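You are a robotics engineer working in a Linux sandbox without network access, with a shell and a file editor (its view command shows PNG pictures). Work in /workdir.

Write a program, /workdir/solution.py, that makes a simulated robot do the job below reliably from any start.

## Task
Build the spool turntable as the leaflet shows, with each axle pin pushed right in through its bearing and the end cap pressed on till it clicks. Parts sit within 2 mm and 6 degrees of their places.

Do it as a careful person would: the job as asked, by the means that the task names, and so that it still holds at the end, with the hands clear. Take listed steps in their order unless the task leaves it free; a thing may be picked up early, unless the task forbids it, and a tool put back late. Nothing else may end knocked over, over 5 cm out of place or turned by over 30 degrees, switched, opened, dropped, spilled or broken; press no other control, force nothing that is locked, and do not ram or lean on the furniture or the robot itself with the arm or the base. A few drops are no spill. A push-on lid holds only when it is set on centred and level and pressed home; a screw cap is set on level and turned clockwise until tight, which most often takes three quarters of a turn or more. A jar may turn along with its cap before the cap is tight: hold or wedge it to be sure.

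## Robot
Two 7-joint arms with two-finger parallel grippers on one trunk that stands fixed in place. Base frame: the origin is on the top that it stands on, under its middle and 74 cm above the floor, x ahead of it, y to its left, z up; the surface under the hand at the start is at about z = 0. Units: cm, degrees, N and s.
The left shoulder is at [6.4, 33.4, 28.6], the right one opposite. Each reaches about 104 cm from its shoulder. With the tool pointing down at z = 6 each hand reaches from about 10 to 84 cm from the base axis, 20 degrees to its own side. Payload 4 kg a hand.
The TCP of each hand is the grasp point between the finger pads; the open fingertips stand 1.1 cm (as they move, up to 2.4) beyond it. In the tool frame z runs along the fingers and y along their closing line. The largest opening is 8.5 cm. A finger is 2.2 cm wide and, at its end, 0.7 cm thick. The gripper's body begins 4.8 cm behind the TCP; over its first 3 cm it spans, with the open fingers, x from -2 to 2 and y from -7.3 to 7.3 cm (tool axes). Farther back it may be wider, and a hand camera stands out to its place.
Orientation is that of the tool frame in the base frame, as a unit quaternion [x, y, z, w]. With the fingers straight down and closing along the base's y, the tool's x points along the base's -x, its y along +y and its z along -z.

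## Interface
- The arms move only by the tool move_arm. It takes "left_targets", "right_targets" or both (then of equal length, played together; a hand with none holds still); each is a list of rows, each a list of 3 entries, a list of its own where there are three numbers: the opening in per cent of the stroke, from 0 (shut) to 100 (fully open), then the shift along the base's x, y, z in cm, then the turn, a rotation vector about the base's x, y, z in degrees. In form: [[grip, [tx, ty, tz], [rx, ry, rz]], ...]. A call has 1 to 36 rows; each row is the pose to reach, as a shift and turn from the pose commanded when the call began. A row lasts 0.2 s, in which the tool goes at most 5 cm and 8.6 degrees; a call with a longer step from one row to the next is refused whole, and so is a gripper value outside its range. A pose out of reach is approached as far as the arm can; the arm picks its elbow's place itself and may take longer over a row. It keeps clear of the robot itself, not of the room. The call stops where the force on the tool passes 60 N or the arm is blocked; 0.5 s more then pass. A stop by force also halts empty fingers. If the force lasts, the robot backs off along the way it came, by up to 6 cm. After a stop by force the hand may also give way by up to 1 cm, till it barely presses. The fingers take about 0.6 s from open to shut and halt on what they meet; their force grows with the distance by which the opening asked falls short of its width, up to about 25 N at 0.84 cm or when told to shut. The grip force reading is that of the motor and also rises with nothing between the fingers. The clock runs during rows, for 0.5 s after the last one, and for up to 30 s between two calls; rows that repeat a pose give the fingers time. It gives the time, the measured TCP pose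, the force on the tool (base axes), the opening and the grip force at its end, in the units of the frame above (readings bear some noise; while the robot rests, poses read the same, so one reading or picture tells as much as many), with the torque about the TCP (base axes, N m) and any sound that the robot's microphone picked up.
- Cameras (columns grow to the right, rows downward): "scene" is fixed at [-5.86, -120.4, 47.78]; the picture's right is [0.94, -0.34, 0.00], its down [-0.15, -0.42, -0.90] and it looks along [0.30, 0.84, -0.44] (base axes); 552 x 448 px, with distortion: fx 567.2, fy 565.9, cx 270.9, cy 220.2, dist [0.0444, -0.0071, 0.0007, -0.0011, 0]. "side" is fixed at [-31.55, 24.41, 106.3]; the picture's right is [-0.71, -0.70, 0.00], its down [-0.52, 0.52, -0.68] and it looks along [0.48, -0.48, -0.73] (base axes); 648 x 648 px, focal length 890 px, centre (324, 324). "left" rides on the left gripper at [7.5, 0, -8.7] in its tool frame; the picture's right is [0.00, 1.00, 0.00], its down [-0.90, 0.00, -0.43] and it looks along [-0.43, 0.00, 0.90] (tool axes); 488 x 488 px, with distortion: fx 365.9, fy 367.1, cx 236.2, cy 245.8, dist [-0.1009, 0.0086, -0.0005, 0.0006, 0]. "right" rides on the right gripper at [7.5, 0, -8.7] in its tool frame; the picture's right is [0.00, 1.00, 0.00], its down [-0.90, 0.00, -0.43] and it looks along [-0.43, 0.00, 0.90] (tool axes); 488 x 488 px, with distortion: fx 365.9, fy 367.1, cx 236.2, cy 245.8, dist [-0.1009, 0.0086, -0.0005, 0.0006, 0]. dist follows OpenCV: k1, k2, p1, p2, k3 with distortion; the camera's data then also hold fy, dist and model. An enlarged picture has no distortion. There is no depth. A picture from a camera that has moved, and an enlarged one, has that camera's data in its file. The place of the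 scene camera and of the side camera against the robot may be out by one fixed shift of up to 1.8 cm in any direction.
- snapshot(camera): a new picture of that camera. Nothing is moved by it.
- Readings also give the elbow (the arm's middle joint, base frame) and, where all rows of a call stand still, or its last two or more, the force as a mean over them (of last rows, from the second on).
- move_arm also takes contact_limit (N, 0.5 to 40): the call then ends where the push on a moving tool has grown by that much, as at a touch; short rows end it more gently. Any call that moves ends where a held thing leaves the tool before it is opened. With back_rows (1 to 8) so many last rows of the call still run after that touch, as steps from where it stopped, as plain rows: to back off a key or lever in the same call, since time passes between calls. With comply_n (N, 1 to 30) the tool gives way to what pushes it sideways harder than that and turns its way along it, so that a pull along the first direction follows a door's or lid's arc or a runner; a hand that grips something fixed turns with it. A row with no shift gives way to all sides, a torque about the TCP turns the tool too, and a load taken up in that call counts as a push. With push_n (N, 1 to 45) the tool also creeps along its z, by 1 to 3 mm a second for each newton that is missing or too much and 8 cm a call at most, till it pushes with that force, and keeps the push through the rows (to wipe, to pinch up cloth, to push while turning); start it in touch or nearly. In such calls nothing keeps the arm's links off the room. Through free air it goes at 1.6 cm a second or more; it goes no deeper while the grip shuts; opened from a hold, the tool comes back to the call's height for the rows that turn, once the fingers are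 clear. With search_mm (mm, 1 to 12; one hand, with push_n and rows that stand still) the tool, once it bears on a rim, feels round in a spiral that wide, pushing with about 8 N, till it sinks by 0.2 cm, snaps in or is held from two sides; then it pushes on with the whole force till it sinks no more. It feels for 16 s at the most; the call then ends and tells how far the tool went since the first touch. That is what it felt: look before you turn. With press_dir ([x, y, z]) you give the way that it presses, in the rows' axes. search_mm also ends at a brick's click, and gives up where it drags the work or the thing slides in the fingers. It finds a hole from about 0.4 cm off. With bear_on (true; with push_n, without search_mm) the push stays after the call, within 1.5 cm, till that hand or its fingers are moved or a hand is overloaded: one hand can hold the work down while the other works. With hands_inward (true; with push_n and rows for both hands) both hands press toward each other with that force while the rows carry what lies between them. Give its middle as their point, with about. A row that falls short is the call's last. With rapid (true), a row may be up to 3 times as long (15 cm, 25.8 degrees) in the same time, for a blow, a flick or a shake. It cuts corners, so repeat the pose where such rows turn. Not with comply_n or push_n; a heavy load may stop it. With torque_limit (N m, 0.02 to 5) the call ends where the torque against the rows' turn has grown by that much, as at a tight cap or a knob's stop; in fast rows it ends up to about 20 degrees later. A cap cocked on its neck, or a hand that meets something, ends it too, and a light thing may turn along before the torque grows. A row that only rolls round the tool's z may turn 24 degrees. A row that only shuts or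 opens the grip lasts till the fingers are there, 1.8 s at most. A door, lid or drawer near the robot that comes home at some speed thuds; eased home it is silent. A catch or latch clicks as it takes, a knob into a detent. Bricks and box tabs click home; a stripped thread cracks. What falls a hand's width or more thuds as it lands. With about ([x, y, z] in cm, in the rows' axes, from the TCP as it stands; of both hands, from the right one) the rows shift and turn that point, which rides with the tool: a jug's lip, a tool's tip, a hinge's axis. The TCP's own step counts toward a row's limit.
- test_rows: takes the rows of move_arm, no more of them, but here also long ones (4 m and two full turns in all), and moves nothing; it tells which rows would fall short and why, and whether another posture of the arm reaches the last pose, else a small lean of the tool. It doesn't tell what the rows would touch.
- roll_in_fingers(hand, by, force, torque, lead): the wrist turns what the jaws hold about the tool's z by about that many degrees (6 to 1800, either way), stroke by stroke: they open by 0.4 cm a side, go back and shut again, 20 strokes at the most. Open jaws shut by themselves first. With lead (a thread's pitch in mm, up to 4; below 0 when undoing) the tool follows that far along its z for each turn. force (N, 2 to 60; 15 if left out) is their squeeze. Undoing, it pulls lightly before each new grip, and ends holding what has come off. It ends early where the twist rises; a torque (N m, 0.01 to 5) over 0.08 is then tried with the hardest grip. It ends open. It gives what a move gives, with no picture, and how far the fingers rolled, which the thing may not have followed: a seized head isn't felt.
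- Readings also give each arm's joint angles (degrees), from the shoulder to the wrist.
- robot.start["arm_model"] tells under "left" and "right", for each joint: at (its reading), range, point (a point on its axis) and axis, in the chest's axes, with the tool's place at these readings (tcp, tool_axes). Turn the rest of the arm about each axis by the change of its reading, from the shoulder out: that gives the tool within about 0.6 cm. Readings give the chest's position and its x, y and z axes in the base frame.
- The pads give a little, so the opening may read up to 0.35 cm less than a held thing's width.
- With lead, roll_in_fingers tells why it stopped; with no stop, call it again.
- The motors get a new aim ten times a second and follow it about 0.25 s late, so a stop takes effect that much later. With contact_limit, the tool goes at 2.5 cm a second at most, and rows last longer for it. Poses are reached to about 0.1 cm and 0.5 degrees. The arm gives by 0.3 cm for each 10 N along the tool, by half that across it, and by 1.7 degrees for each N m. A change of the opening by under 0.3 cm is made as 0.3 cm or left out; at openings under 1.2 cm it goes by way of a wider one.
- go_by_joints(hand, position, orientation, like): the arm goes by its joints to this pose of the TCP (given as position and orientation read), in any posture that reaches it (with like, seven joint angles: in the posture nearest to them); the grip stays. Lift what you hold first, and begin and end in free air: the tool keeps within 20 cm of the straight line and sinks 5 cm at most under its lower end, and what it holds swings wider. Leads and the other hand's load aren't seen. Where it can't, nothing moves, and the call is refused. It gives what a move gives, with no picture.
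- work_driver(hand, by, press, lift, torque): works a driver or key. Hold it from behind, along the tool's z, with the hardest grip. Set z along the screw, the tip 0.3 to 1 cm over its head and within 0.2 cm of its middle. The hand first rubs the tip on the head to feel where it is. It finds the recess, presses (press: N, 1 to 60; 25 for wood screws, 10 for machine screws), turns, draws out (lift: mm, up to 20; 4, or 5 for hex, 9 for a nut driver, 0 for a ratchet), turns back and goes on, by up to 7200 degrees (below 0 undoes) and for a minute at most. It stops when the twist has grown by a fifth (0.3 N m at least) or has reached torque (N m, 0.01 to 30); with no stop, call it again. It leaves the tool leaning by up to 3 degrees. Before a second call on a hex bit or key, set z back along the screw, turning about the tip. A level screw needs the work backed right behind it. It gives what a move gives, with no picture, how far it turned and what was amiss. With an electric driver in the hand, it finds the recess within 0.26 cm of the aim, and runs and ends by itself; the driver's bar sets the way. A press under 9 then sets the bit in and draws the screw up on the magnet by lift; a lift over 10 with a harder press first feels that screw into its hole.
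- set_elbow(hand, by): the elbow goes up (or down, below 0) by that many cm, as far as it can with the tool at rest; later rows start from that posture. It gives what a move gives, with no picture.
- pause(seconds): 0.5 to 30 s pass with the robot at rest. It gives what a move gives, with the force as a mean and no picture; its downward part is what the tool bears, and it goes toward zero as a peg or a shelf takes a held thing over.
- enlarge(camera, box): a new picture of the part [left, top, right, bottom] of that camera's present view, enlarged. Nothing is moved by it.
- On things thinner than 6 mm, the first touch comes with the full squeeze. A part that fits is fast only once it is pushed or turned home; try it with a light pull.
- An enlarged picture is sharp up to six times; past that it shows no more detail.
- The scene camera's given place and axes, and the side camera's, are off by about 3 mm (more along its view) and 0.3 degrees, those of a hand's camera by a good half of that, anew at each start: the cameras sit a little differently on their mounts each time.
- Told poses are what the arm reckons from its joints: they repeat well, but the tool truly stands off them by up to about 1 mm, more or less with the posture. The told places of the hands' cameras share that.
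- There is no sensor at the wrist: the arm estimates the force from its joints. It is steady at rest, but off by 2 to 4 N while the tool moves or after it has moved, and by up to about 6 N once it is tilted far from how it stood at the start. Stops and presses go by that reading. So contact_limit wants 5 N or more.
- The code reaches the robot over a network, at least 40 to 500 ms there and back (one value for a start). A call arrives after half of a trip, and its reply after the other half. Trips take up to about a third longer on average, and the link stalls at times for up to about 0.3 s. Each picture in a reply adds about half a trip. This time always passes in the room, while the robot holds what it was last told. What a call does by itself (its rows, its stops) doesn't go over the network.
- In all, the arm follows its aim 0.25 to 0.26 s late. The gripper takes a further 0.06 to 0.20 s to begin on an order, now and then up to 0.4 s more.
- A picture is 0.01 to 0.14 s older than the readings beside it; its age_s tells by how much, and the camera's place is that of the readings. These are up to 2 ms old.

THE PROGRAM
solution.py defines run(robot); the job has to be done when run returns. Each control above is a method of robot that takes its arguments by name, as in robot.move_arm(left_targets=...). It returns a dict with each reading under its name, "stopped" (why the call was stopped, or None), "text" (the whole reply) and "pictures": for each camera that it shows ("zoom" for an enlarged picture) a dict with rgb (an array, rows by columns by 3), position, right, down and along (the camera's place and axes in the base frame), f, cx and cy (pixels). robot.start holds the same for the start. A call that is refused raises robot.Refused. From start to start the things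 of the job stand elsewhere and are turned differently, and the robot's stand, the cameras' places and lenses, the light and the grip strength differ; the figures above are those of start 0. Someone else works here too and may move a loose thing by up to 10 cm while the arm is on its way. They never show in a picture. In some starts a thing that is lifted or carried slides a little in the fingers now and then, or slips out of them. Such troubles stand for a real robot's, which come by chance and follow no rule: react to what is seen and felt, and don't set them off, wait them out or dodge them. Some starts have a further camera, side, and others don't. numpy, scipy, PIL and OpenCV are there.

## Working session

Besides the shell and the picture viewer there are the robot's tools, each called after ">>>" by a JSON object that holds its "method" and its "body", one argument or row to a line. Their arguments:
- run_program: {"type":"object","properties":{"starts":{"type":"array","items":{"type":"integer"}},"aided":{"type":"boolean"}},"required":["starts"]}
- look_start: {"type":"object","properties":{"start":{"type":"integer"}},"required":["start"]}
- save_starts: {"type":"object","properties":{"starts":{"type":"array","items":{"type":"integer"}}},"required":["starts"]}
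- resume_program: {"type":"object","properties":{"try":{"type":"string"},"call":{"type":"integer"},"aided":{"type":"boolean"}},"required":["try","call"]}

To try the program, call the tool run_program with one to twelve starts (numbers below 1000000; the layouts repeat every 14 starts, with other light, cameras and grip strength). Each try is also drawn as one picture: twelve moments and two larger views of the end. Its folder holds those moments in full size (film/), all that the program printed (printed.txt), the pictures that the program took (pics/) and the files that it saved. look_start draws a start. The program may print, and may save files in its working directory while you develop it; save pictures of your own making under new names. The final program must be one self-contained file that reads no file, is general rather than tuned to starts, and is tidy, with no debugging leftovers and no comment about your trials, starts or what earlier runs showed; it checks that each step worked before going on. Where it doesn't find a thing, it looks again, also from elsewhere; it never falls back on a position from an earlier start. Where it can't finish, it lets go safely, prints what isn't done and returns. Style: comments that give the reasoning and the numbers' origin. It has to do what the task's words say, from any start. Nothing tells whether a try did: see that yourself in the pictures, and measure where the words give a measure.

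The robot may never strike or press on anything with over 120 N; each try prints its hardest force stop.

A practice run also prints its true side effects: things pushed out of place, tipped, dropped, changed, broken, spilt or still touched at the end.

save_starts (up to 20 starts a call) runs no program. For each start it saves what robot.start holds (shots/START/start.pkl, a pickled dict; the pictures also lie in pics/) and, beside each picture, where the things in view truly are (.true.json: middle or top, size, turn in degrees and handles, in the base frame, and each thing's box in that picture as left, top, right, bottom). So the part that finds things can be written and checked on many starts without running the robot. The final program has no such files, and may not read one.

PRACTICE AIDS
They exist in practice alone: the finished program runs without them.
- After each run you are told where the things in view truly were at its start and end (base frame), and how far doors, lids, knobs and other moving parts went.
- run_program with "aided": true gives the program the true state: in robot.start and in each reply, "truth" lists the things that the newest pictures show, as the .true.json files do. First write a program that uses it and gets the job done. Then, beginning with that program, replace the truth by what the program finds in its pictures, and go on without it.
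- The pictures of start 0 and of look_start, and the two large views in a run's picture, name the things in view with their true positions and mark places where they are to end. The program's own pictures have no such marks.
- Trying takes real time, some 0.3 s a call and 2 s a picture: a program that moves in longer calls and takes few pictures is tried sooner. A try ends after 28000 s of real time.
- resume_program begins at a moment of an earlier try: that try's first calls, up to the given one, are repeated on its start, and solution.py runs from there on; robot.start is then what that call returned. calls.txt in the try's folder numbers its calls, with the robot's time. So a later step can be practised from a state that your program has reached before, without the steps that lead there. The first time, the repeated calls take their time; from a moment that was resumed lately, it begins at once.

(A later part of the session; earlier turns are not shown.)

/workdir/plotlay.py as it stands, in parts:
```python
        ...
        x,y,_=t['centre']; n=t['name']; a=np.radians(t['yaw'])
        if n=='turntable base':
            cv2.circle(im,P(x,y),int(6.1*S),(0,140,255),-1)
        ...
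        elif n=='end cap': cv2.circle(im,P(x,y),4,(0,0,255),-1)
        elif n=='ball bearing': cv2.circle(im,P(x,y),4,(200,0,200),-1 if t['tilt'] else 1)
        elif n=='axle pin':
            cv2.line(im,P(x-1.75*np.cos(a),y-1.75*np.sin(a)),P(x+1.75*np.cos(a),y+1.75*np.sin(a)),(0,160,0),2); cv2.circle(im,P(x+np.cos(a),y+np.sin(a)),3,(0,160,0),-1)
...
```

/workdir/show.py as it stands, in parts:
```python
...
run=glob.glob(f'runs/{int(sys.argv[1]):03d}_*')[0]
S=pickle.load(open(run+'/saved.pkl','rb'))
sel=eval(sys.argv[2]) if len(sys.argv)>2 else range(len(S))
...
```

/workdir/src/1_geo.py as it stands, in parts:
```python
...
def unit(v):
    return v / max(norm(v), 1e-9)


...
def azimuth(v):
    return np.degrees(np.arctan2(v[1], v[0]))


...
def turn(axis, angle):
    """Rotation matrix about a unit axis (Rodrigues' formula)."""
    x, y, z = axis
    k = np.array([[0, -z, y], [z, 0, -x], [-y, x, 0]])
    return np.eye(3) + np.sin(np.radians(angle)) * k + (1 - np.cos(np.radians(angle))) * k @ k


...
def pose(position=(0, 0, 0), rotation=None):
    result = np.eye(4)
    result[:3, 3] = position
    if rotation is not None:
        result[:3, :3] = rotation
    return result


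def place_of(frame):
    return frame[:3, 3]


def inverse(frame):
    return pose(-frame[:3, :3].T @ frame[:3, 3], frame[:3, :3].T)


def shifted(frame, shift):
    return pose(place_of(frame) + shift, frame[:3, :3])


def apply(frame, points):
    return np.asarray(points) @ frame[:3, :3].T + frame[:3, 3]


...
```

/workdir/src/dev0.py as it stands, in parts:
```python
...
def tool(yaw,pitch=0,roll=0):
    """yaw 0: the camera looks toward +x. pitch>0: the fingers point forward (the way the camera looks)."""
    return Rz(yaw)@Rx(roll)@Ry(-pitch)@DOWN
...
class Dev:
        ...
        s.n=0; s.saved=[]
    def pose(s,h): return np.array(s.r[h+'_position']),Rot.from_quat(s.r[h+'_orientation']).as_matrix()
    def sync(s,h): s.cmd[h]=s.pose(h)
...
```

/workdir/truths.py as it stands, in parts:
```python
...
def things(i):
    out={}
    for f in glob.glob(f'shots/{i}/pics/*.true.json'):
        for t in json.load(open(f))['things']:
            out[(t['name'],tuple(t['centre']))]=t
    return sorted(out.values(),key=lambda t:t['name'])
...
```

View /workdir/pics/m.png

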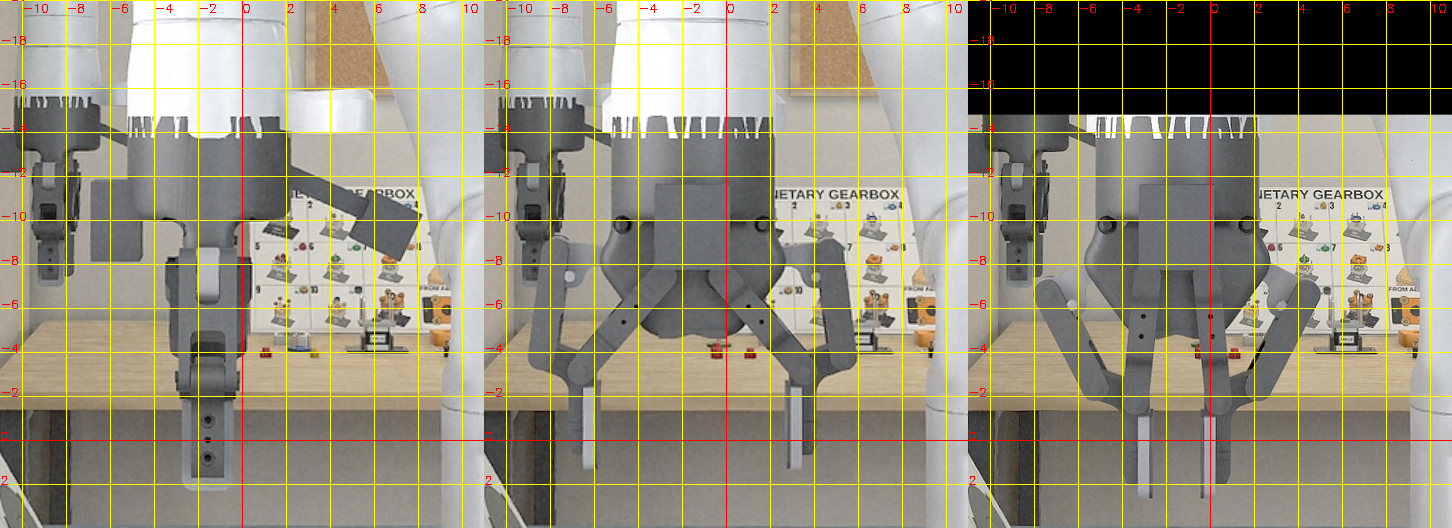

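```bash
cd /workdir; cat > src/2_shapes.py <<'E'


# ----------------------------------------------------------------------------------------------
# Shapes of the hand and the parts, as unions of convex solids. The sizes are measured in
# enlarged hand-camera pictures; the bearing is a standard 608 (22 x 7 mm, 8 mm bore).
# ----------------------------------------------------------------------------------------------

class Solid:
    """A convex body or a flat patch. `colour` tells its outline from other edges: the colour lies
    inside the outline, or outside it for a hole. With traced=False it only hides other things."""

    def __init__(self, corners, colour=None, hole=False, traced=True):
        self.corners = np.asarray(corners, float)
        self.colour, self.hole, self.traced = colour, hole, traced
        flat = np.linalg.svd(self.corners - self.corners.mean(0), compute_uv=False)[2] < 1e-6
        self.faces = None if flat else np.unique(ConvexHull(self.corners).equations.round(5), axis=0)

    def hides(self, points, eye):
        """For each point, whether the line of sight to it runs through the body."""
        if self.faces is None:
            return np.zeros(len(points), bool)
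        normals, offsets = self.faces[:, :3], self.faces[:, 3] + 0.02      # grazing doesn't count
        slope = (points - eye) @ normals.T
        crossing = -(normals @ eye + offsets) / np.where(abs(slope) < 1e-9, 1e-9, slope)
        enters = np.where(slope < 0, crossing, 0).max(1)
        leaves = np.where(slope >= 0, crossing, 1).min(1)
        return enters < np.minimum(leaves, 1)


def rings(*profile, sides=40):
    """Corners of a body of revolution about z, from (radius, height) pairs."""
    angles = np.arange(sides) * 2 * np.pi / sides
    return np.vstack([np.c_[r * np.cos(angles), r * np.sin(angles), np.full(sides, z)] for r, z in profile])


def box(xs, ys, zs):
    return np.array([[x, y, z] for x in xs for y in ys for z in zs], float)


# Base: the origin lies on the table under the post, and x points to the first fork.
BASE_RADIUS, BASE_TOP, SHOULDER_TOP, POST_TOP = 6.1, 0.3, 2.85, 6.0
FORK_RADIUS, FORK_OUTSIDE, AXLE_HEIGHT = 5.0, 6.0, 1.6


def fork_wall(fork, inner, outer):
    arch = [(0.8 * np.cos(a), AXLE_HEIGHT + 0.8 * np.sin(a)) for a in np.linspace(0, np.pi, 13)]
    corners = [(x, y, z) for x in (inner, outer) for y, z in arch + [(-0.8, BASE_TOP), (0.8, BASE_TOP)]]
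    return Solid(np.array(corners) @ turn(Z, 120 * fork).T)


def fork_hole(fork, radius):
    circle = rings((0.5, 0), sides=24)[:, [2, 0, 1]] + [radius, 0, AXLE_HEIGHT]
    return Solid(circle @ turn(Z, 120 * fork).T)


BASE_DISC = Solid(rings((BASE_RADIUS, 0), (BASE_RADIUS, BASE_TOP), sides=64), 'orange')
FORKS = [fork_wall(k, *wall) for k in range(3) for wall in ((4.0, 4.55), (5.45, FORK_OUTSIDE))]
FORKS += [fork_hole(k, radius) for k in range(3) for radius in (4.0, FORK_OUTSIDE)]
POST = [Solid(rings((0.55, BASE_TOP), (0.55, SHOULDER_TOP), sides=20), traced=False),
        Solid(rings((0.38, SHOULDER_TOP), (0.38, POST_TOP - 0.1), (0.28, POST_TOP), sides=24))]

# The other parts have their axis along z. The bearing is known by its red seals, as its bare steel
# only mirrors what is around. The pin's origin is under its head, and z points to its tip.
SEAL_RADII = 0.56, 0.95
PIN_HEAD, PIN_SHANK, PIN_FLATS = 1.5, 2.0, 1.4
PLATTER_RADIUS, HUB_RADIUS, HUB_TOP = 6.8, 2.6, 2.2
CAP_HEIGHT = 1.5
SHAPES = {
    'base': [BASE_DISC] + FORKS + POST,
    'bearing': [Solid(rings((1.1, -0.33), (1.1, 0.33), sides=24), traced=False)]
    + [Solid(rings((radius, side * 0.335)), 'red', hole=radius == SEAL_RADII[0])
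       for radius in SEAL_RADII for side in (-1, 1)],
    'pin': [Solid(rings((0.7, -PIN_HEAD), (0.808, 0.1 - PIN_HEAD), (0.808, 0), sides=6), 'green'),
            Solid(rings((0.35, 0), (0.35, PIN_SHANK - 0.1), (0.25, PIN_SHANK), sides=24), 'green')],
    'platter': [Solid(rings((PLATTER_RADIUS, 0), (PLATTER_RADIUS, 0.4), sides=64)),
                Solid(rings((HUB_RADIUS, 0.4), (HUB_RADIUS, HUB_TOP)), traced=False),
                Solid(rings((HUB_RADIUS - 0.03, HUB_TOP))), Solid(rings((0.55, HUB_TOP), sides=24))],
    'cap': [Solid(rings((1.1, -0.75), (1.1, 0.6), (0.95, 0.75)), 'red')],
}

CAMERA_PLACE = np.array([7.5, 0.0, -8.7])
CAMERA_AXES = np.array([Y, unit(np.array([-0.903, 0, -0.43])), unit(np.array([-0.43, 0, 0.903]))])
OPEN = 8.5


def fingertip(width):
    """How far the fingertips stand beyond the TCP: each pad swings on links 5.7 cm long."""
    return 2.42 - 5.7 + np.sqrt(5.7 ** 2 - (width / 2 - 0.6) ** 2)


def hand_corners(width, margin=0.0):
    """The convex pieces of a hand in its tool frame: a pad, its backing and its links on each side,
    then palm, wrist, cable box, camera and camera housing."""
    tip, pad, m = fingertip(width), width / 2, margin
    links = [(pad + 0.15 - m, tip - 3.75 + m), (pad + 1.3, tip - 3.6 + m), (pad + 3.1 + m, tip - 4.3 + m),
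             (6.5 + 0.06 * width + m, -7.0), (6.7, -9.0), (0.6 - m, -8.0)]
    finger = [box((-1.1 - m, 1.1 + m), (pad - m, pad + 0.7 + m), (tip - 3.75, tip + m)),
              box((-0.8 - m, 0.8 + m), (pad + 0.7, pad + 1.3 + m), (tip - 3.75, tip - 0.7 + m)),
              np.array([(side * (m + (1.5 if z > -5 else 2.0)), y, z) for y, z in links for side in (-1, 1)])]
    return finger + [piece * [1, -1, 1] for piece in finger] + [
        box((-2 - m, 2 + m), (-2.4, 2.4), (-10, -4.7 + m)), rings((3.8, -10), (4.0, -22), sides=12),
        box((-5.4, -3), (-1.7, 1.7), (-11.8, -8.1)), box((6.4, 9.7), (-1.5, 1.5), (-11.4, -8.0)),
        box((3, 7.6), (-4.5, 4.5), (-16, -14))]


def hand_solids(width, margin):
    """The pieces that the hand's own camera can see."""
    return [Solid(corners, traced=False) for corners in hand_corners(width, margin)[:7]]
E
cat > src/3_vision.py <<'E'


# ----------------------------------------------------------------------------------------------
# Pictures, and poses found by laying a shape's outlines onto the edges in a picture.
# ----------------------------------------------------------------------------------------------

class Picture:
    """An enlarged (so distortion-free) picture of a hand camera, with the pose and opening of the hand."""

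    def __init__(self, data, tool, width, camera_error):
        self.rgb = cv2.GaussianBlur(data['rgb'].astype(np.float32), (0, 0), 0.8)
        self.axes = np.array([data['right'], data['down'], data['along']], float)
        self.eye = np.array(data['position']) + tool[:3, :3] @ camera_error
        self.focal, self.centre = data['f'], np.array([data['cx'], data['cy']])
        self.tool, self.width = tool, width
        self.hand = [(solid, tool) for solid in hand_solids(width, 0.06)]

    def project(self, points):
        local = (points - self.eye) @ self.axes.T
        return self.centre + self.focal * local[..., :2] / np.maximum(local[..., 2:], 0.5)

    def on_level(self, pixels, height):
        """Where the lines of sight through these pixels meet a level plane."""
        rays = ((pixels - self.centre) / self.focal) @ self.axes[:2] + self.axes[2]
        return self.eye + rays * ((height - self.eye[2]) / np.minimum(rays[..., 2:], -0.05))

    def scale(self, point):
        """Pixels for each cm at that point."""
        return self.focal / max((point - self.eye) @ self.axes[2], 1.0)

    def shows(self, pixels, border=3):
        return ((pixels > border) & (pixels < np.array(self.rgb.shape[1::-1]) - 1 - border)).all(-1)

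    def colour(self, name):
        """0 to 1 for each pixel. Channel differences are taken against the brightness, so that they
        hold in shade and under a colour cast; each ramp lies midway between the part and its rivals."""
        red, green, blue = self.rgb.transpose(2, 0, 1) / (self.rgb.max(2) + 10)
        score = {'green': green - np.maximum(red, blue) - 0.12,
                 'red': red - green - 1.5 * np.maximum(green - blue, 0) - 0.15,
                 'orange': np.minimum(red - blue - 0.3, 2 * (green - blue) - 0.15)}[name]
        return np.clip(score / 0.2, 0, 1)

    def hand_mask(self):
        mask = np.zeros(self.rgb.shape[:2], np.uint8)
        for corners in hand_corners(self.width, 0.3)[:7]:
            outline = cv2.convexHull(self.project(apply(self.tool, corners)).astype(np.int32))
            cv2.fillConvexPoly(mask, outline, 1)
        return mask > 0


def sample(image, pixels):
    pixels = pixels.astype(np.float32)
    return cv2.remap(image, pixels[..., 0], pixels[..., 1], cv2.INTER_LINEAR, borderMode=cv2.BORDER_REPLICATE)


def outline(picture, solid, frame, spacing=5.0):
    """Points along the solid's outline as the camera sees it, and their outward normals in the picture."""
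    corners = apply(frame, solid.corners)
    pixels = picture.project(corners)
    order = cv2.convexHull(pixels.astype(np.float32), returnPoints=False)[:, 0]
    following = np.roll(order, -1)
    sides = pixels[following] - pixels[order]
    lengths = np.maximum(norm(sides, axis=1), 1e-6)
    ends = np.cumsum(lengths)
    along = np.arange(spacing / 2, ends[-1], max(spacing, ends[-1] / 400))
    side = np.searchsorted(ends, along)
    share = 1 - (ends[side] - along) / lengths[side]
    points = corners[order[side]] + share[:, None] * (corners[following[side]] - corners[order[side]])
    return points, sides[side][:, ::-1] * [1, -1] / lengths[side, None]


def visible_outlines(picture, shape, frame, others):
    """(solid, points, normals) for what can be seen of the shape. `others` are (solid, pose) in the way."""
    for solid in shape:
        if solid.traced:
            points, normals = outline(picture, solid, frame)
            seen = picture.shows(picture.project(points), 6)
            for other, where in [(s, frame) for s in shape if s is not solid] + list(others):
                back = inverse(where)
                seen[seen] = ~other.hides(apply(back, points[seen]), apply(back, picture.eye))
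            if seen.any():
                yield solid, points[seen], normals[seen]


def nearest_edges(picture, pixels, normals, reach, colour):
    """Along each normal, how many pixels away the likeliest edge lies, and how clear it is (0 to 1)."""
    steps = np.arange(-reach - 4, reach + 5)
    lines = pixels[:, None] + steps[:, None] * normals[:, None]
    profile = sample(picture.rgb, lines)
    contrast = norm(profile[:, 2:] - profile[:, :-2], axis=2)[:, 2:-2]
    before, here, after = contrast[:, :-2], contrast[:, 1:-1], contrast[:, 2:]
    clear = np.where((here >= before) & (here > after), here ** 2 / (here ** 2 + 8.0 ** 2), 0)
    if colour is not None:
        inside = sample(colour, lines)
        clear = clear * np.clip(1.5 * (inside[:, :-8] - inside[:, 8:]), 0, 1)
    steps = steps[4:-4]
    best = (np.arange(len(pixels)), (clear * np.exp(-(steps / reach) ** 2)).argmax(1))
    fraction = 0.5 * (after - before)[best] / np.maximum((2 * here - before - after)[best], 1e-6)
    return steps[best[1]] + np.clip(fraction, -0.5, 0.5), clear[best]


class Fit:
    """A pose, the share of the visible outline that lies on edges, and that outline's length in cm."""

    def __init__(self, frame, support=0.0, length=0.0):
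        self.pose, self.support, self.length = frame, support, length


def fit(picture, shape, guess, spread, reach, others=(), axes=np.eye(3)):
    """Refine a pose. `spread` is how far the guess may be off: along the three `axes` in cm, then
    about them in degrees. Edges are sought up to `reach` cm from the outline, then ever nearer."""
    spread = np.array(spread, float)
    scale = picture.scale(place_of(guess))
    colours = {solid.colour: picture.colour(solid.colour) for solid in shape if solid.colour}
    others = picture.hand + list(others)
    change, frame, result = np.zeros(6), guess, Fit(guess)
    for share in (1, 1, 0.6, 0.35, 0.2, 0.1, 0):
        search = int(max(4, reach * scale * share))
        rows, misses, clarity = [], [], []
        for solid, points, normals in visible_outlines(picture, shape, frame, others):
            colour = colours.get(solid.colour)
            pixels = picture.project(points)
            miss, clear = nearest_edges(picture, pixels, normals, search, 1 - colour if solid.hole else colour)
            # How each point moves along its normal for a shift and a turn of the body.
            gradient = np.array([((picture.project(points + 0.01 * axis) - pixels) * normals).sum(1) / 0.01
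                                 for axis in np.eye(3)]).T
            rows.append(np.c_[gradient @ axes, np.radians(np.cross(points - place_of(frame), gradient)) @ axes])
            misses.append(miss)
            clarity.append(clear)
        if not rows:
            return Fit(guess)
        rows, misses, clarity = np.vstack(rows), np.concatenate(misses), np.concatenate(clarity)
        step = np.zeros(6)
        for tolerance in np.geomspace(search, max(search / 5, 0.8), 5):
            weights = clarity / (1 + ((misses - rows @ step) / tolerance) ** 2) ** 2
            # Neighbouring points share their errors, so each counts as if it were good to 2 px.
            weighted = rows.T * weights / 2.0 ** 2
            step = np.linalg.solve(weighted @ rows + np.diag(spread ** -2), weighted @ misses - change / spread ** 2)
        change = change + step
        vector = axes @ change[3:]
        frame = pose(place_of(guess) + axes @ change[:3], turn(unit(vector), norm(vector)) @ guess[:3, :3])
        matched = (abs(misses - rows @ step) < max(1.5, 0.025 * scale)) & (clarity > 0.25)
        result = Fit(frame, matched.mean(), len(rows) * 5.0 / scale)
    return result
E
cat > build.sh <<'E'
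#!/bin/bash
cd /workdir; cat src/[1-9]_*.py > lib.py
E
chmod +x build.sh; ./build.sh
cat > vt.py <<'E'
# dev: helpers for offline vision tests
import pickle,glob,importlib
from lib import *
import lib
np.set_printoptions(precision=3,suppress=True,linewidth=170)
def load(run):
    return pickle.load(open(glob.glob(f'runs/{run}*' if '_' in str(run) else f'runs/{int(run):03d}_*')[0]+'/saved.pkl','rb'))
def tool_of(r,h): return pose(r[h+'_position'],Rotation.from_quat(r[h+'_orientation']).as_matrix())
def pic(s,err=np.zeros(3)):
    tag,h,p,r,t=s
    return Picture(p,tool_of(r,h),r[h+'_width'],err)
NAMES={'base':'turntable base','bearing':'ball bearing','pin':'axle pin','platter':'platter','cap':'end cap'}
def true_pose(t,kind):
    c=np.array(t['centre'],float)
    if kind=='base': return pose([c[0],c[1],0],turn(Z,t['yaw']+30))
    if kind=='platter': return pose(c-1.1*Z)
    if kind=='cap': return pose(c)
    if kind=='bearing': return pose(c) if t['tilt']<45 or t['tilt']>135 else pose(c,turn(Z,t['yaw']+90)@turn(Y,90))
    if kind=='pin':
        R=turn(Z,t['yaw']+180)@turn(Y,90)@turn(Z,90); return pose(c-0.25*R[:,2],R)
def trues(s,kind,T=None):
    return [true_pose(t,kind) for t in (T or s[4] or s[3].get('truth')) if t['name']==NAMES[kind]]
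def draw(P,items,others=(),k=2,text=''):
    im=cv2.resize((255*(P.rgb/255)**0.8)[:,:,::-1].astype('u1'),None,fx=k,fy=k,interpolation=cv2.INTER_CUBIC)
    for shape,fr in items:
        for solid,pts,n in visible_outlines(P,shape,fr,P.hand+list(others)):
            for u,v in P.project(pts): cv2.circle(im,(int(round((u+.5)*k-.5)),int(round((v+.5)*k-.5))),1 if k>1 else 0,(255,255,0),-1)
    im=im[::-1,::-1].copy(); cv2.putText(im,text,(4,16),0,.5,(0,255,255),1); return im
def sheet(ims,cols,size,f='pics/m.png'):
    ims=[cv2.resize(i,(size,size),interpolation=cv2.INTER_AREA) for i in ims]
    ims+=[np.zeros_like(ims[0])]*(-len(ims)%cols)
    cv2.imwrite(f,np.vstack([np.hstack(ims[i:i+cols]) for i in range(0,len(ims),cols)]))
def resid(P,shape,fr,others=()):
    out=[]
    for solid,pts,n in visible_outlines(P,shape,fr,P.hand+list(others)):
        c=P.colour(solid.colour) if solid.colour else None
        m,cl=nearest_edges(P,P.project(pts),n,8,1-c if solid.hole else c)
        g=cl>0.3
        if g.sum()>3: out.append(f"{shape.index(solid)}:{np.median(m[g])/P.scale(pts.mean(0))*10:+.2f}({g.sum()}/{len(g)})")
    return ' '.join(out)
E
cat > /tmp/t1.py <<'E'
from vt import *
import time
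S=load(3); ims=[]
B=trues(S[7],'base')[0]
for i in (7,8,12,13,14,9):
    P=pic(S[i]); t=time.time()
    f=fit(P,SHAPES['base'],B,[.5,.5,.3,.2,.2,3],0.3)
    print(i,place_of(f.pose),azimuth(f.pose[:3,0]),f.support,f.length,time.time()-t,resid(P,SHAPES['base'],f.pose))
    ims.append(draw(P,[(SHAPES['base'],f.pose)]))
sheet(ims,3,600)
E
PYTHONPATH=. python3 /tmp/t1.py
```

```text
Traceback (most recent call last):
  File "/tmp/t1.py", line 1, in <module>
    from vt import *
  File "/workdir/vt.py", line 3, in <module>
    from lib import *
  File "/workdir/lib.py", line 1, in <module>
    import cv2
ModuleNotFoundError: No module named 'cv2'
```

View /workdir/pics/m.png

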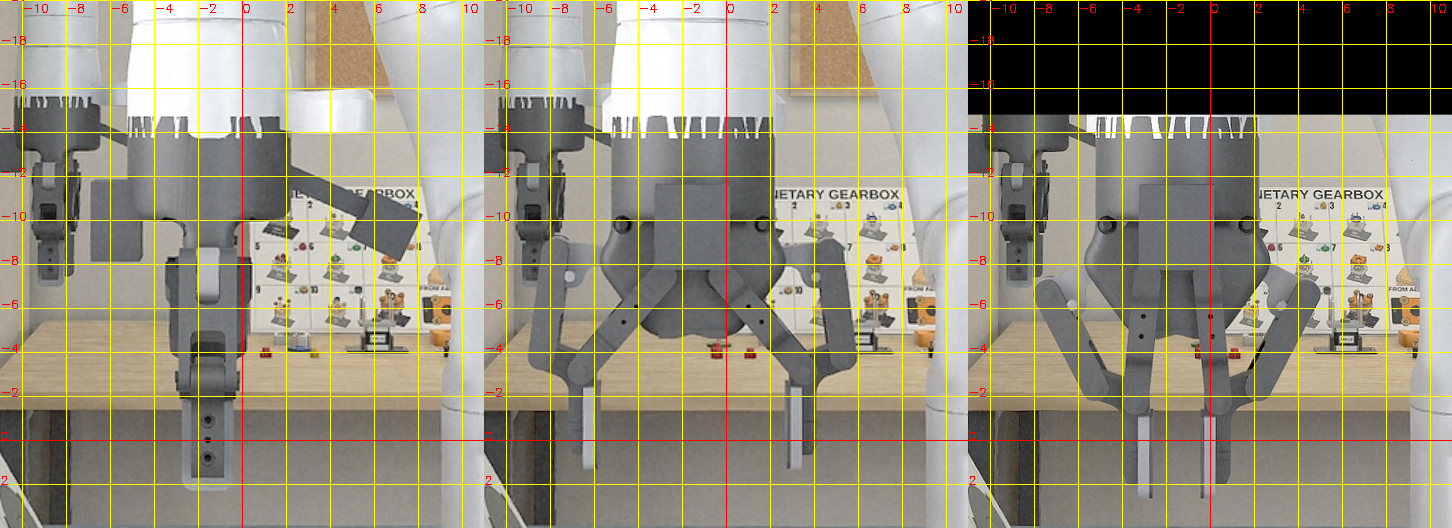

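```bash
cd /workdir; mkdir -p t; cp /tmp/t1.py t/; cat > py <<'E'
#!/bin/bash
cd /workdir; ./build.sh; PYTHONPATH=$PYTHONPATH:/workdir exec python3 "$@"
E
chmod +x py; ./py t/t1.py
```

```text
7 [ 24.819 -51.244  -0.09 ] -108.91309962417483 0.7692307692307693 74.83879965337954 0.0931403636932373 0:-0.01(211/211) 1:-0.15(32/32) 2:-0.60(32/33) 3:-0.18(32/32) 4:-0.16(33/33) 5:-0.00(31/32) 6:-0.64(33/33) 7:+0.57(14/14) 9:+0.30(14/14) 11:-0.32(14/14) 14:+0.15(20/20)
8 [ 24.944 -51.21   -0.479] -109.05771828040515 0.5592592592592592 14.527863801452787 0.07561612129211426 0:-0.04(39/39) 3:-0.09(93/93) 4:+0.04(73/97) 9:+0.01(41/41)
12 [ 24.879 -50.889   0.026] -109.12677463732486 0.05426356589147287 23.6863648814868 0.0794377326965332 1:+0.02(18/66) 2:+0.11(22/139)
13 [ 24.921 -50.979  -0.039] -106.98618001627254 0.10330578512396695 74.58364776760482 0.08697843551635742 1:-0.03(11/32) 2:+0.64(9/55) 3:+0.19(22/40) 4:-0.06(6/28) 5:-0.08(14/40) 6:-0.37(27/29) 9:+0.13(5/16) 14:+0.05(23/53)
14 [ 25.231 -50.108  -0.361] -108.34448399044503 0.13123359580052493 27.313619001682262 0.08035850524902344 1:-0.27(18/46) 2:+0.10(17/29) 3:+0.61(10/38) 5:+0.22(6/42) 9:+0.07(6/20) 14:-0.09(34/110)
9 [ 24.787 -51.181  -0.359] -109.00381571288938 0.6373239436619719 15.352768384539146 0.07408905029296875 0:-0.01(55/56) 5:-0.08(90/92) 6:+0.12(58/96) 11:+0.01(28/40)
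```

View /workdir/pics/m.png

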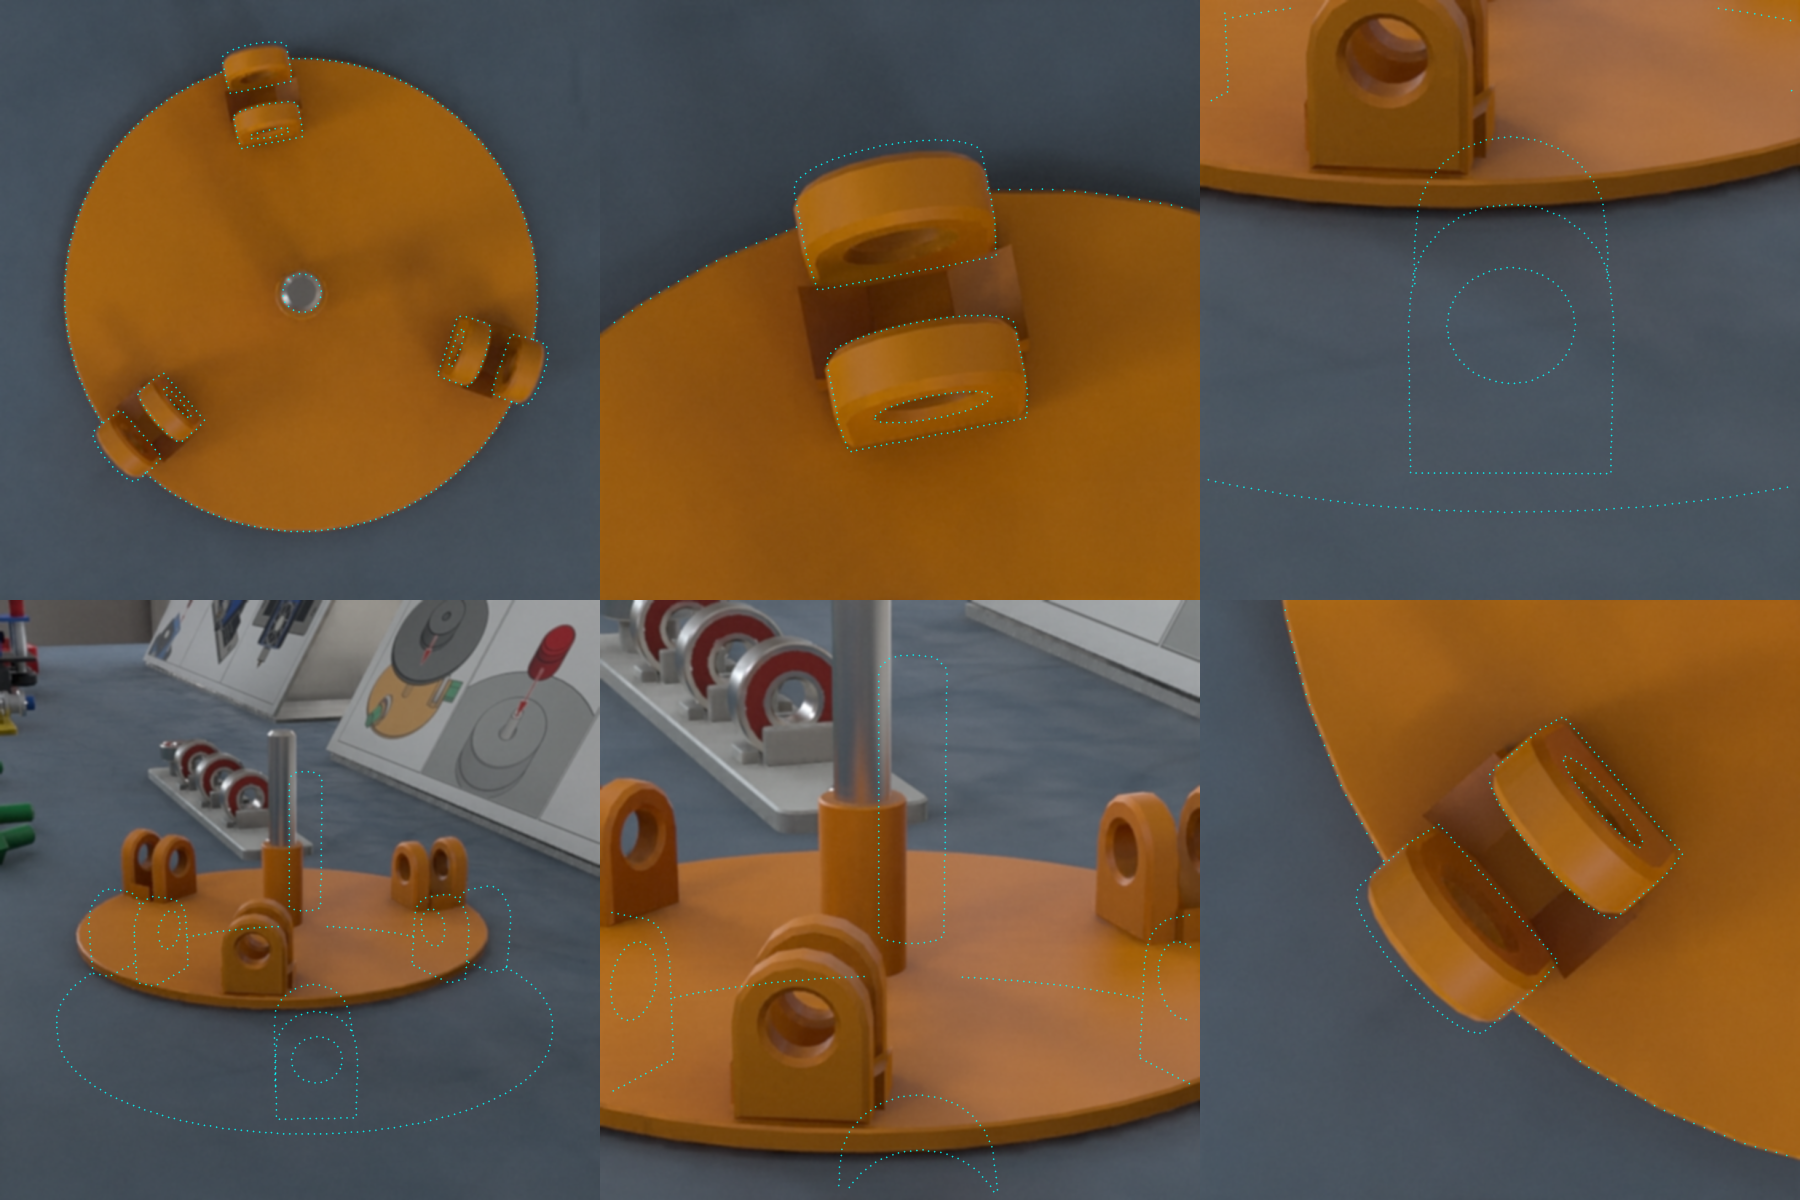

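```bash
cd /workdir; cat > dims.py <<'E'
# dev: fit dimensions of a parametric shape over many pictures
from vt import *
from scipy.optimize import least_squares
def sdist(P,corners,px):
    h=cv2.convexHull(P.project(corners).astype('f4'),returnPoints=False)[:,0]; q=P.project(corners)[h]
    s=np.roll(q,-1,0)-q; L=norm(s,axis=1); k=L>1e-4; n=s[k][:,::-1]*[1,-1]/L[k,None]
    return ((px[:,None]-q[k])*n).sum(2).max(1)
def fitdims(build,d0,views,free,rounds=4,sig=0.15):
    """views: list of [P,frame,spread,others(,axes)]"""
    d=dict(d0)
    for it in range(rounds):
        shape=build(d); H=np.zeros((len(free),)*2); g=np.zeros(len(free)); sup=[]
        alt=[build({**d,k:d[k]+0.005}) for k in free]
        for v in views:
            P,fr,spread,others=v[:4]; axes=v[4] if len(v)>4 else np.eye(3)
            f=fit(P,shape,fr,spread,0.25 if it==0 else 0.1,others,axes); v[1]=fr=f.pose; sup.append(f.support)
            J=[];r=[];w=[]
            for solid,pts,n in visible_outlines(P,shape,fr,P.hand+list(others)):
                c=P.colour(solid.colour) if solid.colour else None
                sc=P.scale(pts.mean(0))
                m,cl=nearest_edges(P,P.project(pts),n,int(max(4,sc*0.1/(it+1))),1-c if solid.hole else c)
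                px=P.project(pts)+m[:,None]*n; i=shape.index(solid)
                r0=sdist(P,apply(fr,solid.corners),px); cols=[]
                for a in alt: cols.append((sdist(P,apply(fr,a[i].corners),px)-r0)/0.005)
                for k in range(6):
                    f2=shifted(fr,0.005*axes[:,k]) if k<3 else pose(place_of(fr),turn(axes[:,k-3],0.05)@fr[:3,:3])
                    cols.append((sdist(P,apply(f2,solid.corners),px)-r0)/(0.005 if k<3 else 0.05))
                J.append(np.array(cols).T); r.append(r0); w.append(cl/(1+(r0/max(1,sc*0.04/(it+1)))**2)**2/4)
            if not J: continue
            J=np.vstack(J);r=np.concatenate(r);w=np.concatenate(w); n=len(free)
            A=J.T*w@J; b=-J.T*w@r; A[n:,n:]+=np.diag(np.array(spread,float)**-2)
            K=A[:n,n:]@np.linalg.inv(A[n:,n:]); H+=A[:n,:n]-K@A[n:,:n]; g+=b[:n]-K@b[n:]
        H+=np.eye(len(free))/sig**2; st=np.linalg.solve(H,g)
        for k,s in zip(free,st): d[k]+=s
    sd=np.sqrt(np.diag(np.linalg.inv(H)))
    print(' '.join(f'{k}={d[k]:.3f}({s:.3f})' for k,s in zip(free,sd))); print('support',np.round(sup,2))
    return d
E
cat > t/t2.py <<'E'
from dims import *
def build(d):
    def wall(k,a,b):
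        c=[]
        for x,e in ((a,d['ch']),(a+d['ch'],0),(b-d['ch'],0),(b,d['ch'])):
            r=d['hw']-e
            c+=[(x,r*np.cos(t),d['za']+r*np.sin(t)) for t in np.linspace(0,np.pi,13)]+[(x,-r,d['top']),(x,r,d['top'])]
        return Solid(np.array(c)@turn(Z,120*k).T)
    def hole(k,x): return Solid((rings((d['hr'],0),sides=24)[:,[2,0,1]]+[x,0,d['zh']])@turn(Z,120*k).T)
    return [Solid(rings((6.1,0),(6.1,d['top']),sides=64),'orange')]+[wall(k,*w) for k in range(3) for w in ((d['r1'],d['r2']),(d['r3'],d['r4']))]+\
      [hole(k,x) for k in range(3) for x in (d['r1'],d['r4'])]+[Solid(rings((d['sr'],d['top']),(d['sr'],d['sz']),sides=20)),Solid(rings((d['pr'],d['sz']),(d['pr'],d['pz']-0.1),(d['pr']-0.1,d['pz']),sides=24))]
d0=dict(ch=.08,hw=.8,za=1.6,top=.3,hr=.5,zh=1.6,r1=4.0,r2=4.55,r3=5.45,r4=6.,sr=.55,sz=2.85,pr=.39,pz=6.0)
sp=[.5,.5,.3,.15,.15,3]; views=[]
S=load(3)
for i in (7,8,9,10): views.append([pic(S[i]),trues(S[7],'base')[0],sp,[]])
P=pic(S[13]); c=P.colour('orange')>.5; v,u=np.nonzero(c[200:]); 
B=trues(S[7],'base')[0]; B[:2,3]=P.on_level(np.array([218.,240]) if 0 else np.array([487-218.,487-272]),0.3)[:2]
B=fit(P,[BASE_DISC],B,[2,2,.01,.01,.01,.01],1.).pose; print(place_of(B))
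for i in (13,12,14): views.append([pic(S[i]),B,sp,[]])
for st in (0,5,6,9,11,12,3):
    S=load(f'011_start{st}')
    for i in (9,10,11): views.append([pic(S[i]),trues(S[i],'base')[0],sp,[]])
d=fitdims(build,d0,views,list(d0),5)
sheet([draw(v[0],[(build(d),v[1])]) for v in (views[k] for k in (1,4,5,6,7,12))],3,560)
E
time ./py t/t2.py
```

```text
[ 26.394 -44.767  -0.   ]
ch=0.093(0.004) hw=0.806(0.002) za=1.489(0.010) top=0.256(0.006) hr=0.498(0.005) zh=1.494(0.011) r1=4.049(0.002) r2=4.606(0.003) r3=5.419(0.003) r4=5.960(0.003) sr=0.580(0.004) sz=2.717(0.022) pr=0.393(0.003) pz=5.905(0.022)
support [0.9  0.93 0.91 0.94 0.91 0.57 0.52 0.93 0.92 0.94 0.92 0.88 0.92 0.91 0.92 0.93 0.89 0.92 0.92 0.89 0.92 0.91 0.93 0.93 0.88 0.92 0.9  0.91]
real	0m20.355s
user	0m20.348s
sys	0m0.196s
```

View /workdir/pics/m.png

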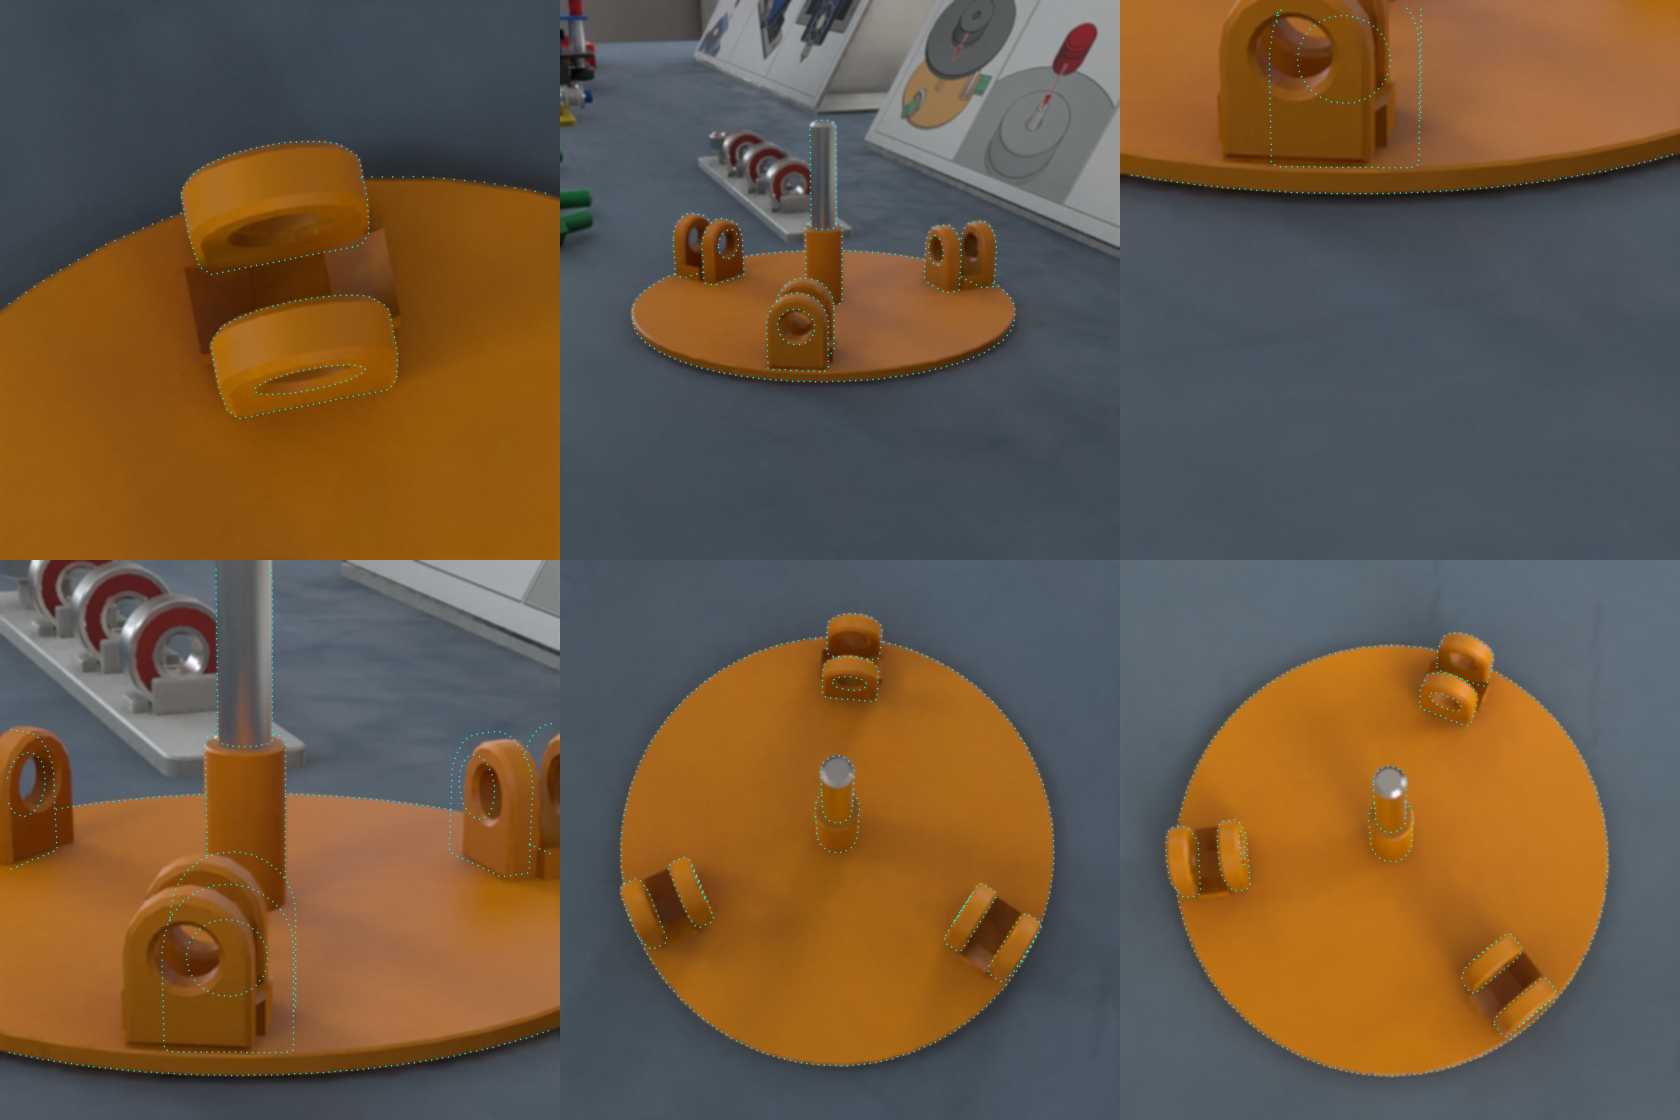

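```bash
cd /workdir; python3 - <<'E'
s=open('t/t2.py').read()
s=s.replace("for i in (13,12,14): views","B=fit(P,SHAPES['base'],B,[.5,.5,.3,.15,.15,8],.5).pose; print(azimuth(B[:3,0]),place_of(B))\nfor i in (13,12,14): views")
s=s.replace("rings((6.1,0),(6.1,d['top'])","rings((6.1,d['bot']),(6.1,d['top'])").replace("d0=dict(ch=.08","d0=dict(bot=0.05,ch=.08").replace("list(d0),5)","[k for k in d0 if k!='pz'],6)\nprint([round(v[1][2,3],2) for v in views])")
open('t/t2.py','w').write(s)
E
./py t/t2.py; cat > t/t3.py <<'E'
from dims import *
S4,S5,S6,S8,S9=[load(k) for k in (4,5,6,8,9)]
def near(s,kind,p=None,T=None):
    P=pic(s); c=trues(s,kind,T)
    return min(c,key=lambda f:norm(P.project(place_of(f))-244))
for S in (S4,S5,S6,S8,S9): print([(i,s[0],s[4] is not None) for i,s in enumerate(S)])
def bear(d): return [Solid(rings((1.1,-0.33),(1.1,0.33),sides=24),traced=False)]+[Solid(rings((d[k],s*0.335)),'red',hole=k=='ri') for k in('ri','ro') for s in(-1,1)]
sp=[.3,.3,.3,2,2,2]
v=[[pic(s),near(s,'bearing'),sp,[]] for s in (S4[1],S4[2],S4[3],S4[5],S8[0],S8[1],S8[2])]
d=fitdims(bear,dict(ri=.56,ro=.95),v,['ri'],4); ims=[draw(x[0],[(bear(d),x[1])]) for x in v[::2]]
for x,s in zip(v,(S4[1],S4[2],S4[3],S4[5],S8[0],S8[1],S8[2])): print(x[0].tool[:3,:3].T@(place_of(x[1])-place_of(near(s,'bearing'))), x[0].tool[:3,:3].T@(place_of(x[1])-place_of(x[0].tool)))
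def pin(d): return [Solid(rings((.808-d['c'],-d['h']),(.808,d['c']-d['h']),(.808,-d['c2']),(.808-d['c2'],0),sides=6),'green'),Solid(rings((d['r'],0),(d['r'],d['l']-d['t']),(d['r']-d['t'],d['l']),sides=24),'green')]
v=[[pic(s),near(s,'pin'),sp,[]] for s in (S4[8],S4[9],S4[10])]
d=fitdims(pin,dict(c=.1,c2=.02,h=1.5,r=.35,l=2.,t=.1),v,['c','c2','h','r','l','t'],4); ims+=[draw(x[0],[(pin(d),x[1])]) for x in v]
for x,s in zip(v,(S4[8],S4[9],S4[10])): print(x[0].tool[:3,:3].T@(place_of(x[1])-place_of(near(s,'pin'))))
def cap(d): return [Solid(rings((1.1-d['b'],-.75),(1.1,d['b']-.75),(1.1,d['h']-.75-d['c']),(1.1-d['c'],d['h']-.75)),'red')]
ss=(S9[3],S9[4],S9[5],S9[6],S8[9])
v=[[pic(s),near(s,'cap'),[.3,.3,.3,.5,.5,.5],[]] for s in ss]
d=fitdims(cap,dict(b=.03,c=.15,h=1.5),v,['b','c','h'],4); ims+=[draw(x[0],[(cap(d),x[1])]) for x in v[1:3]]
for x,s in zip(v,ss): print(x[0].tool[:3,:3].T@(place_of(x[1])-place_of(near(s,'cap'))))
def plat(d): return [Solid(rings((6.8,0),(6.8,d['t']),sides=64)),Solid(rings((2.6,.4),(2.6,d['h']-.02)),traced=False),Solid(rings((d['r'],d['h']))),Solid(rings((d['o'],d['h']),sides=24))]
ss=(S8[4],S8[5],S9[0],S9[1],S9[2])
v=[[pic(s),near(s,'platter'),[.3,.3,.3,1,1,1],[]] for s in ss]
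d=fitdims(plat,dict(t=.4,h=2.2,r=2.57,o=.55),v,['t','h','r','o'],4); ims+=[draw(x[0],[(plat(d),x[1])]) for x in v[0:5:2]]
for x,s in zip(v,ss): print(x[0].tool[:3,:3].T@(place_of(x[1])-place_of(near(s,'platter'))),place_of(x[1]))
sheet(ims,4,440)
E
./py t/t3.py
```

```text
[ 26.394 -44.767  -0.   ]
-114.13895757466726 [ 26.423 -44.742  -0.015]
bot=0.120(0.019) ch=0.092(0.004) hw=0.806(0.002) za=1.599(0.019) top=0.376(0.019) hr=0.496(0.004) zh=1.596(0.019) r1=4.053(0.002) r2=4.607(0.002) r3=5.416(0.003) r4=5.961(0.003) sr=0.588(0.004) sz=2.813(0.028) pr=0.395(0.003)
support [0.9  0.92 0.91 0.94 0.91 0.7  0.91 0.93 0.92 0.94 0.91 0.88 0.92 0.92 0.93 0.93 0.89 0.93 0.93 0.9  0.92 0.92 0.94 0.93 0.87 0.92 0.9  0.91]
[np.float64(-0.16), np.float64(-0.23), np.float64(-0.21), np.float64(-0.21), np.float64(-0.0), np.float64(0.19), np.float64(-0.01), np.float64(-0.11), np.float64(-0.07), np.float64(-0.08), np.float64(-0.21), np.float64(-0.21), np.float64(-0.25), np.float64(0.03), np.float64(0.06), np.float64(0.05), np.float64(0.23), np.float64(0.21), np.float64(0.22), np.float64(-0.15), np.float64(-0.16), np.float64(-0.13), np.float64(0.04), np.float64(0.01), np.float64(0.06), np.float64(-0.15), np.float64(-0.11), np.float64(-0.17)]
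[(0, '', True), (1, 'rack', True), (2, 'pre', True), (3, 'held', True), (4, '', True), (5, 'above', True), (6, 'down', True), (7, 'in', True), (8, 'pin', True), (9, 'pin grip', True), (10, 'pin held', True), (11, 'before', True), (12, 'push', True), (13, 'push', True), (14, 'push', True), (15, 'push', True)]
[(0, 'before', True), (1, 'push', True), (2, 'push', True), (3, 'push', True), (4, 'push', True), (5, 'push', True), (6, 'push', True)]
[(0, 'free', True), (1, 'side', True), (2, 'down', True), (3, 'squeezed', True), (4, 'side', True)]
[(0, 'flat', True), (1, 'held', True), (2, 'over', True), (3, 'on', True), (4, 'platter', True), (5, 'hub', True), (6, 'held', True), (7, 'on', True), (8, 'on', True), (9, 'cap', True), (10, 'held', True), (11, 'over', True), (12, 'pressed', True)]
[(0, 'held', True), (1, 'on', True), (2, 'on', True), (3, 'cap', True), (4, 'cap', True), (5, 'held', True), (6, 'over', True), (7, 'pressed', True)]
ri=0.584(0.001)
support [0.54 0.67 0.92 0.91 0.99 0.93 0.84]
[-0.307  0.112  0.31 ] [-0.285  0.09   8.81 ]
[-0.169  0.106  0.049] [-0.146  0.103  2.019]
[-0.174  0.074  0.066] [-0.192  0.112  2.016]
[-0.097 -0.056  0.145] [-0.156  0.019  2.075]
[0.035 0.163 0.079] [-0.02   0.218 10.469]
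[-0.007  0.135  0.139] [0.007 0.13  2.159]
[-0.011  0.11   0.044] [-0.027  0.116  2.094]
c=0.081(0.034) c2=0.008(0.040) h=1.559(0.045) r=0.374(0.005) l=1.914(0.072) t=0.111(0.062)
support [0.91 0.17 0.03]
[ 0.034  0.031 -0.066]
[ 0.111 -0.209  0.087]
[0.177 0.03  0.141]
b=0.045(0.017) c=0.154(0.012) h=1.499(0.021)
support [1.   1.   0.8  0.99 1.  ]
[ 0.085 -0.071 -0.148]
[ 0.2   -0.024 -0.265]
[ 0.128 -0.021 -0.249]
[ 0.154  0.078 -0.198]
[ 0.122 -0.046 -0.192]
t=0.275(0.063) h=2.052(0.049) r=2.588(0.006) o=0.553(0.005)
support [0.95 0.83 0.79 0.97 0.9 ]
[ 0.156 -0.02  -0.321] [ 27.022 -42.88    0.268]
[ 0.18  -0.012 -0.377] [ 27.053 -42.903   0.316]
[-0.024 -0.015  0.008] [ 26.983 -42.776   9.098]
[ 0.073 -0.01  -0.315] [ 25.425 -21.314   2.886]
[ 0.11  -0.003 -0.408] [ 25.479 -21.289   2.967]
```

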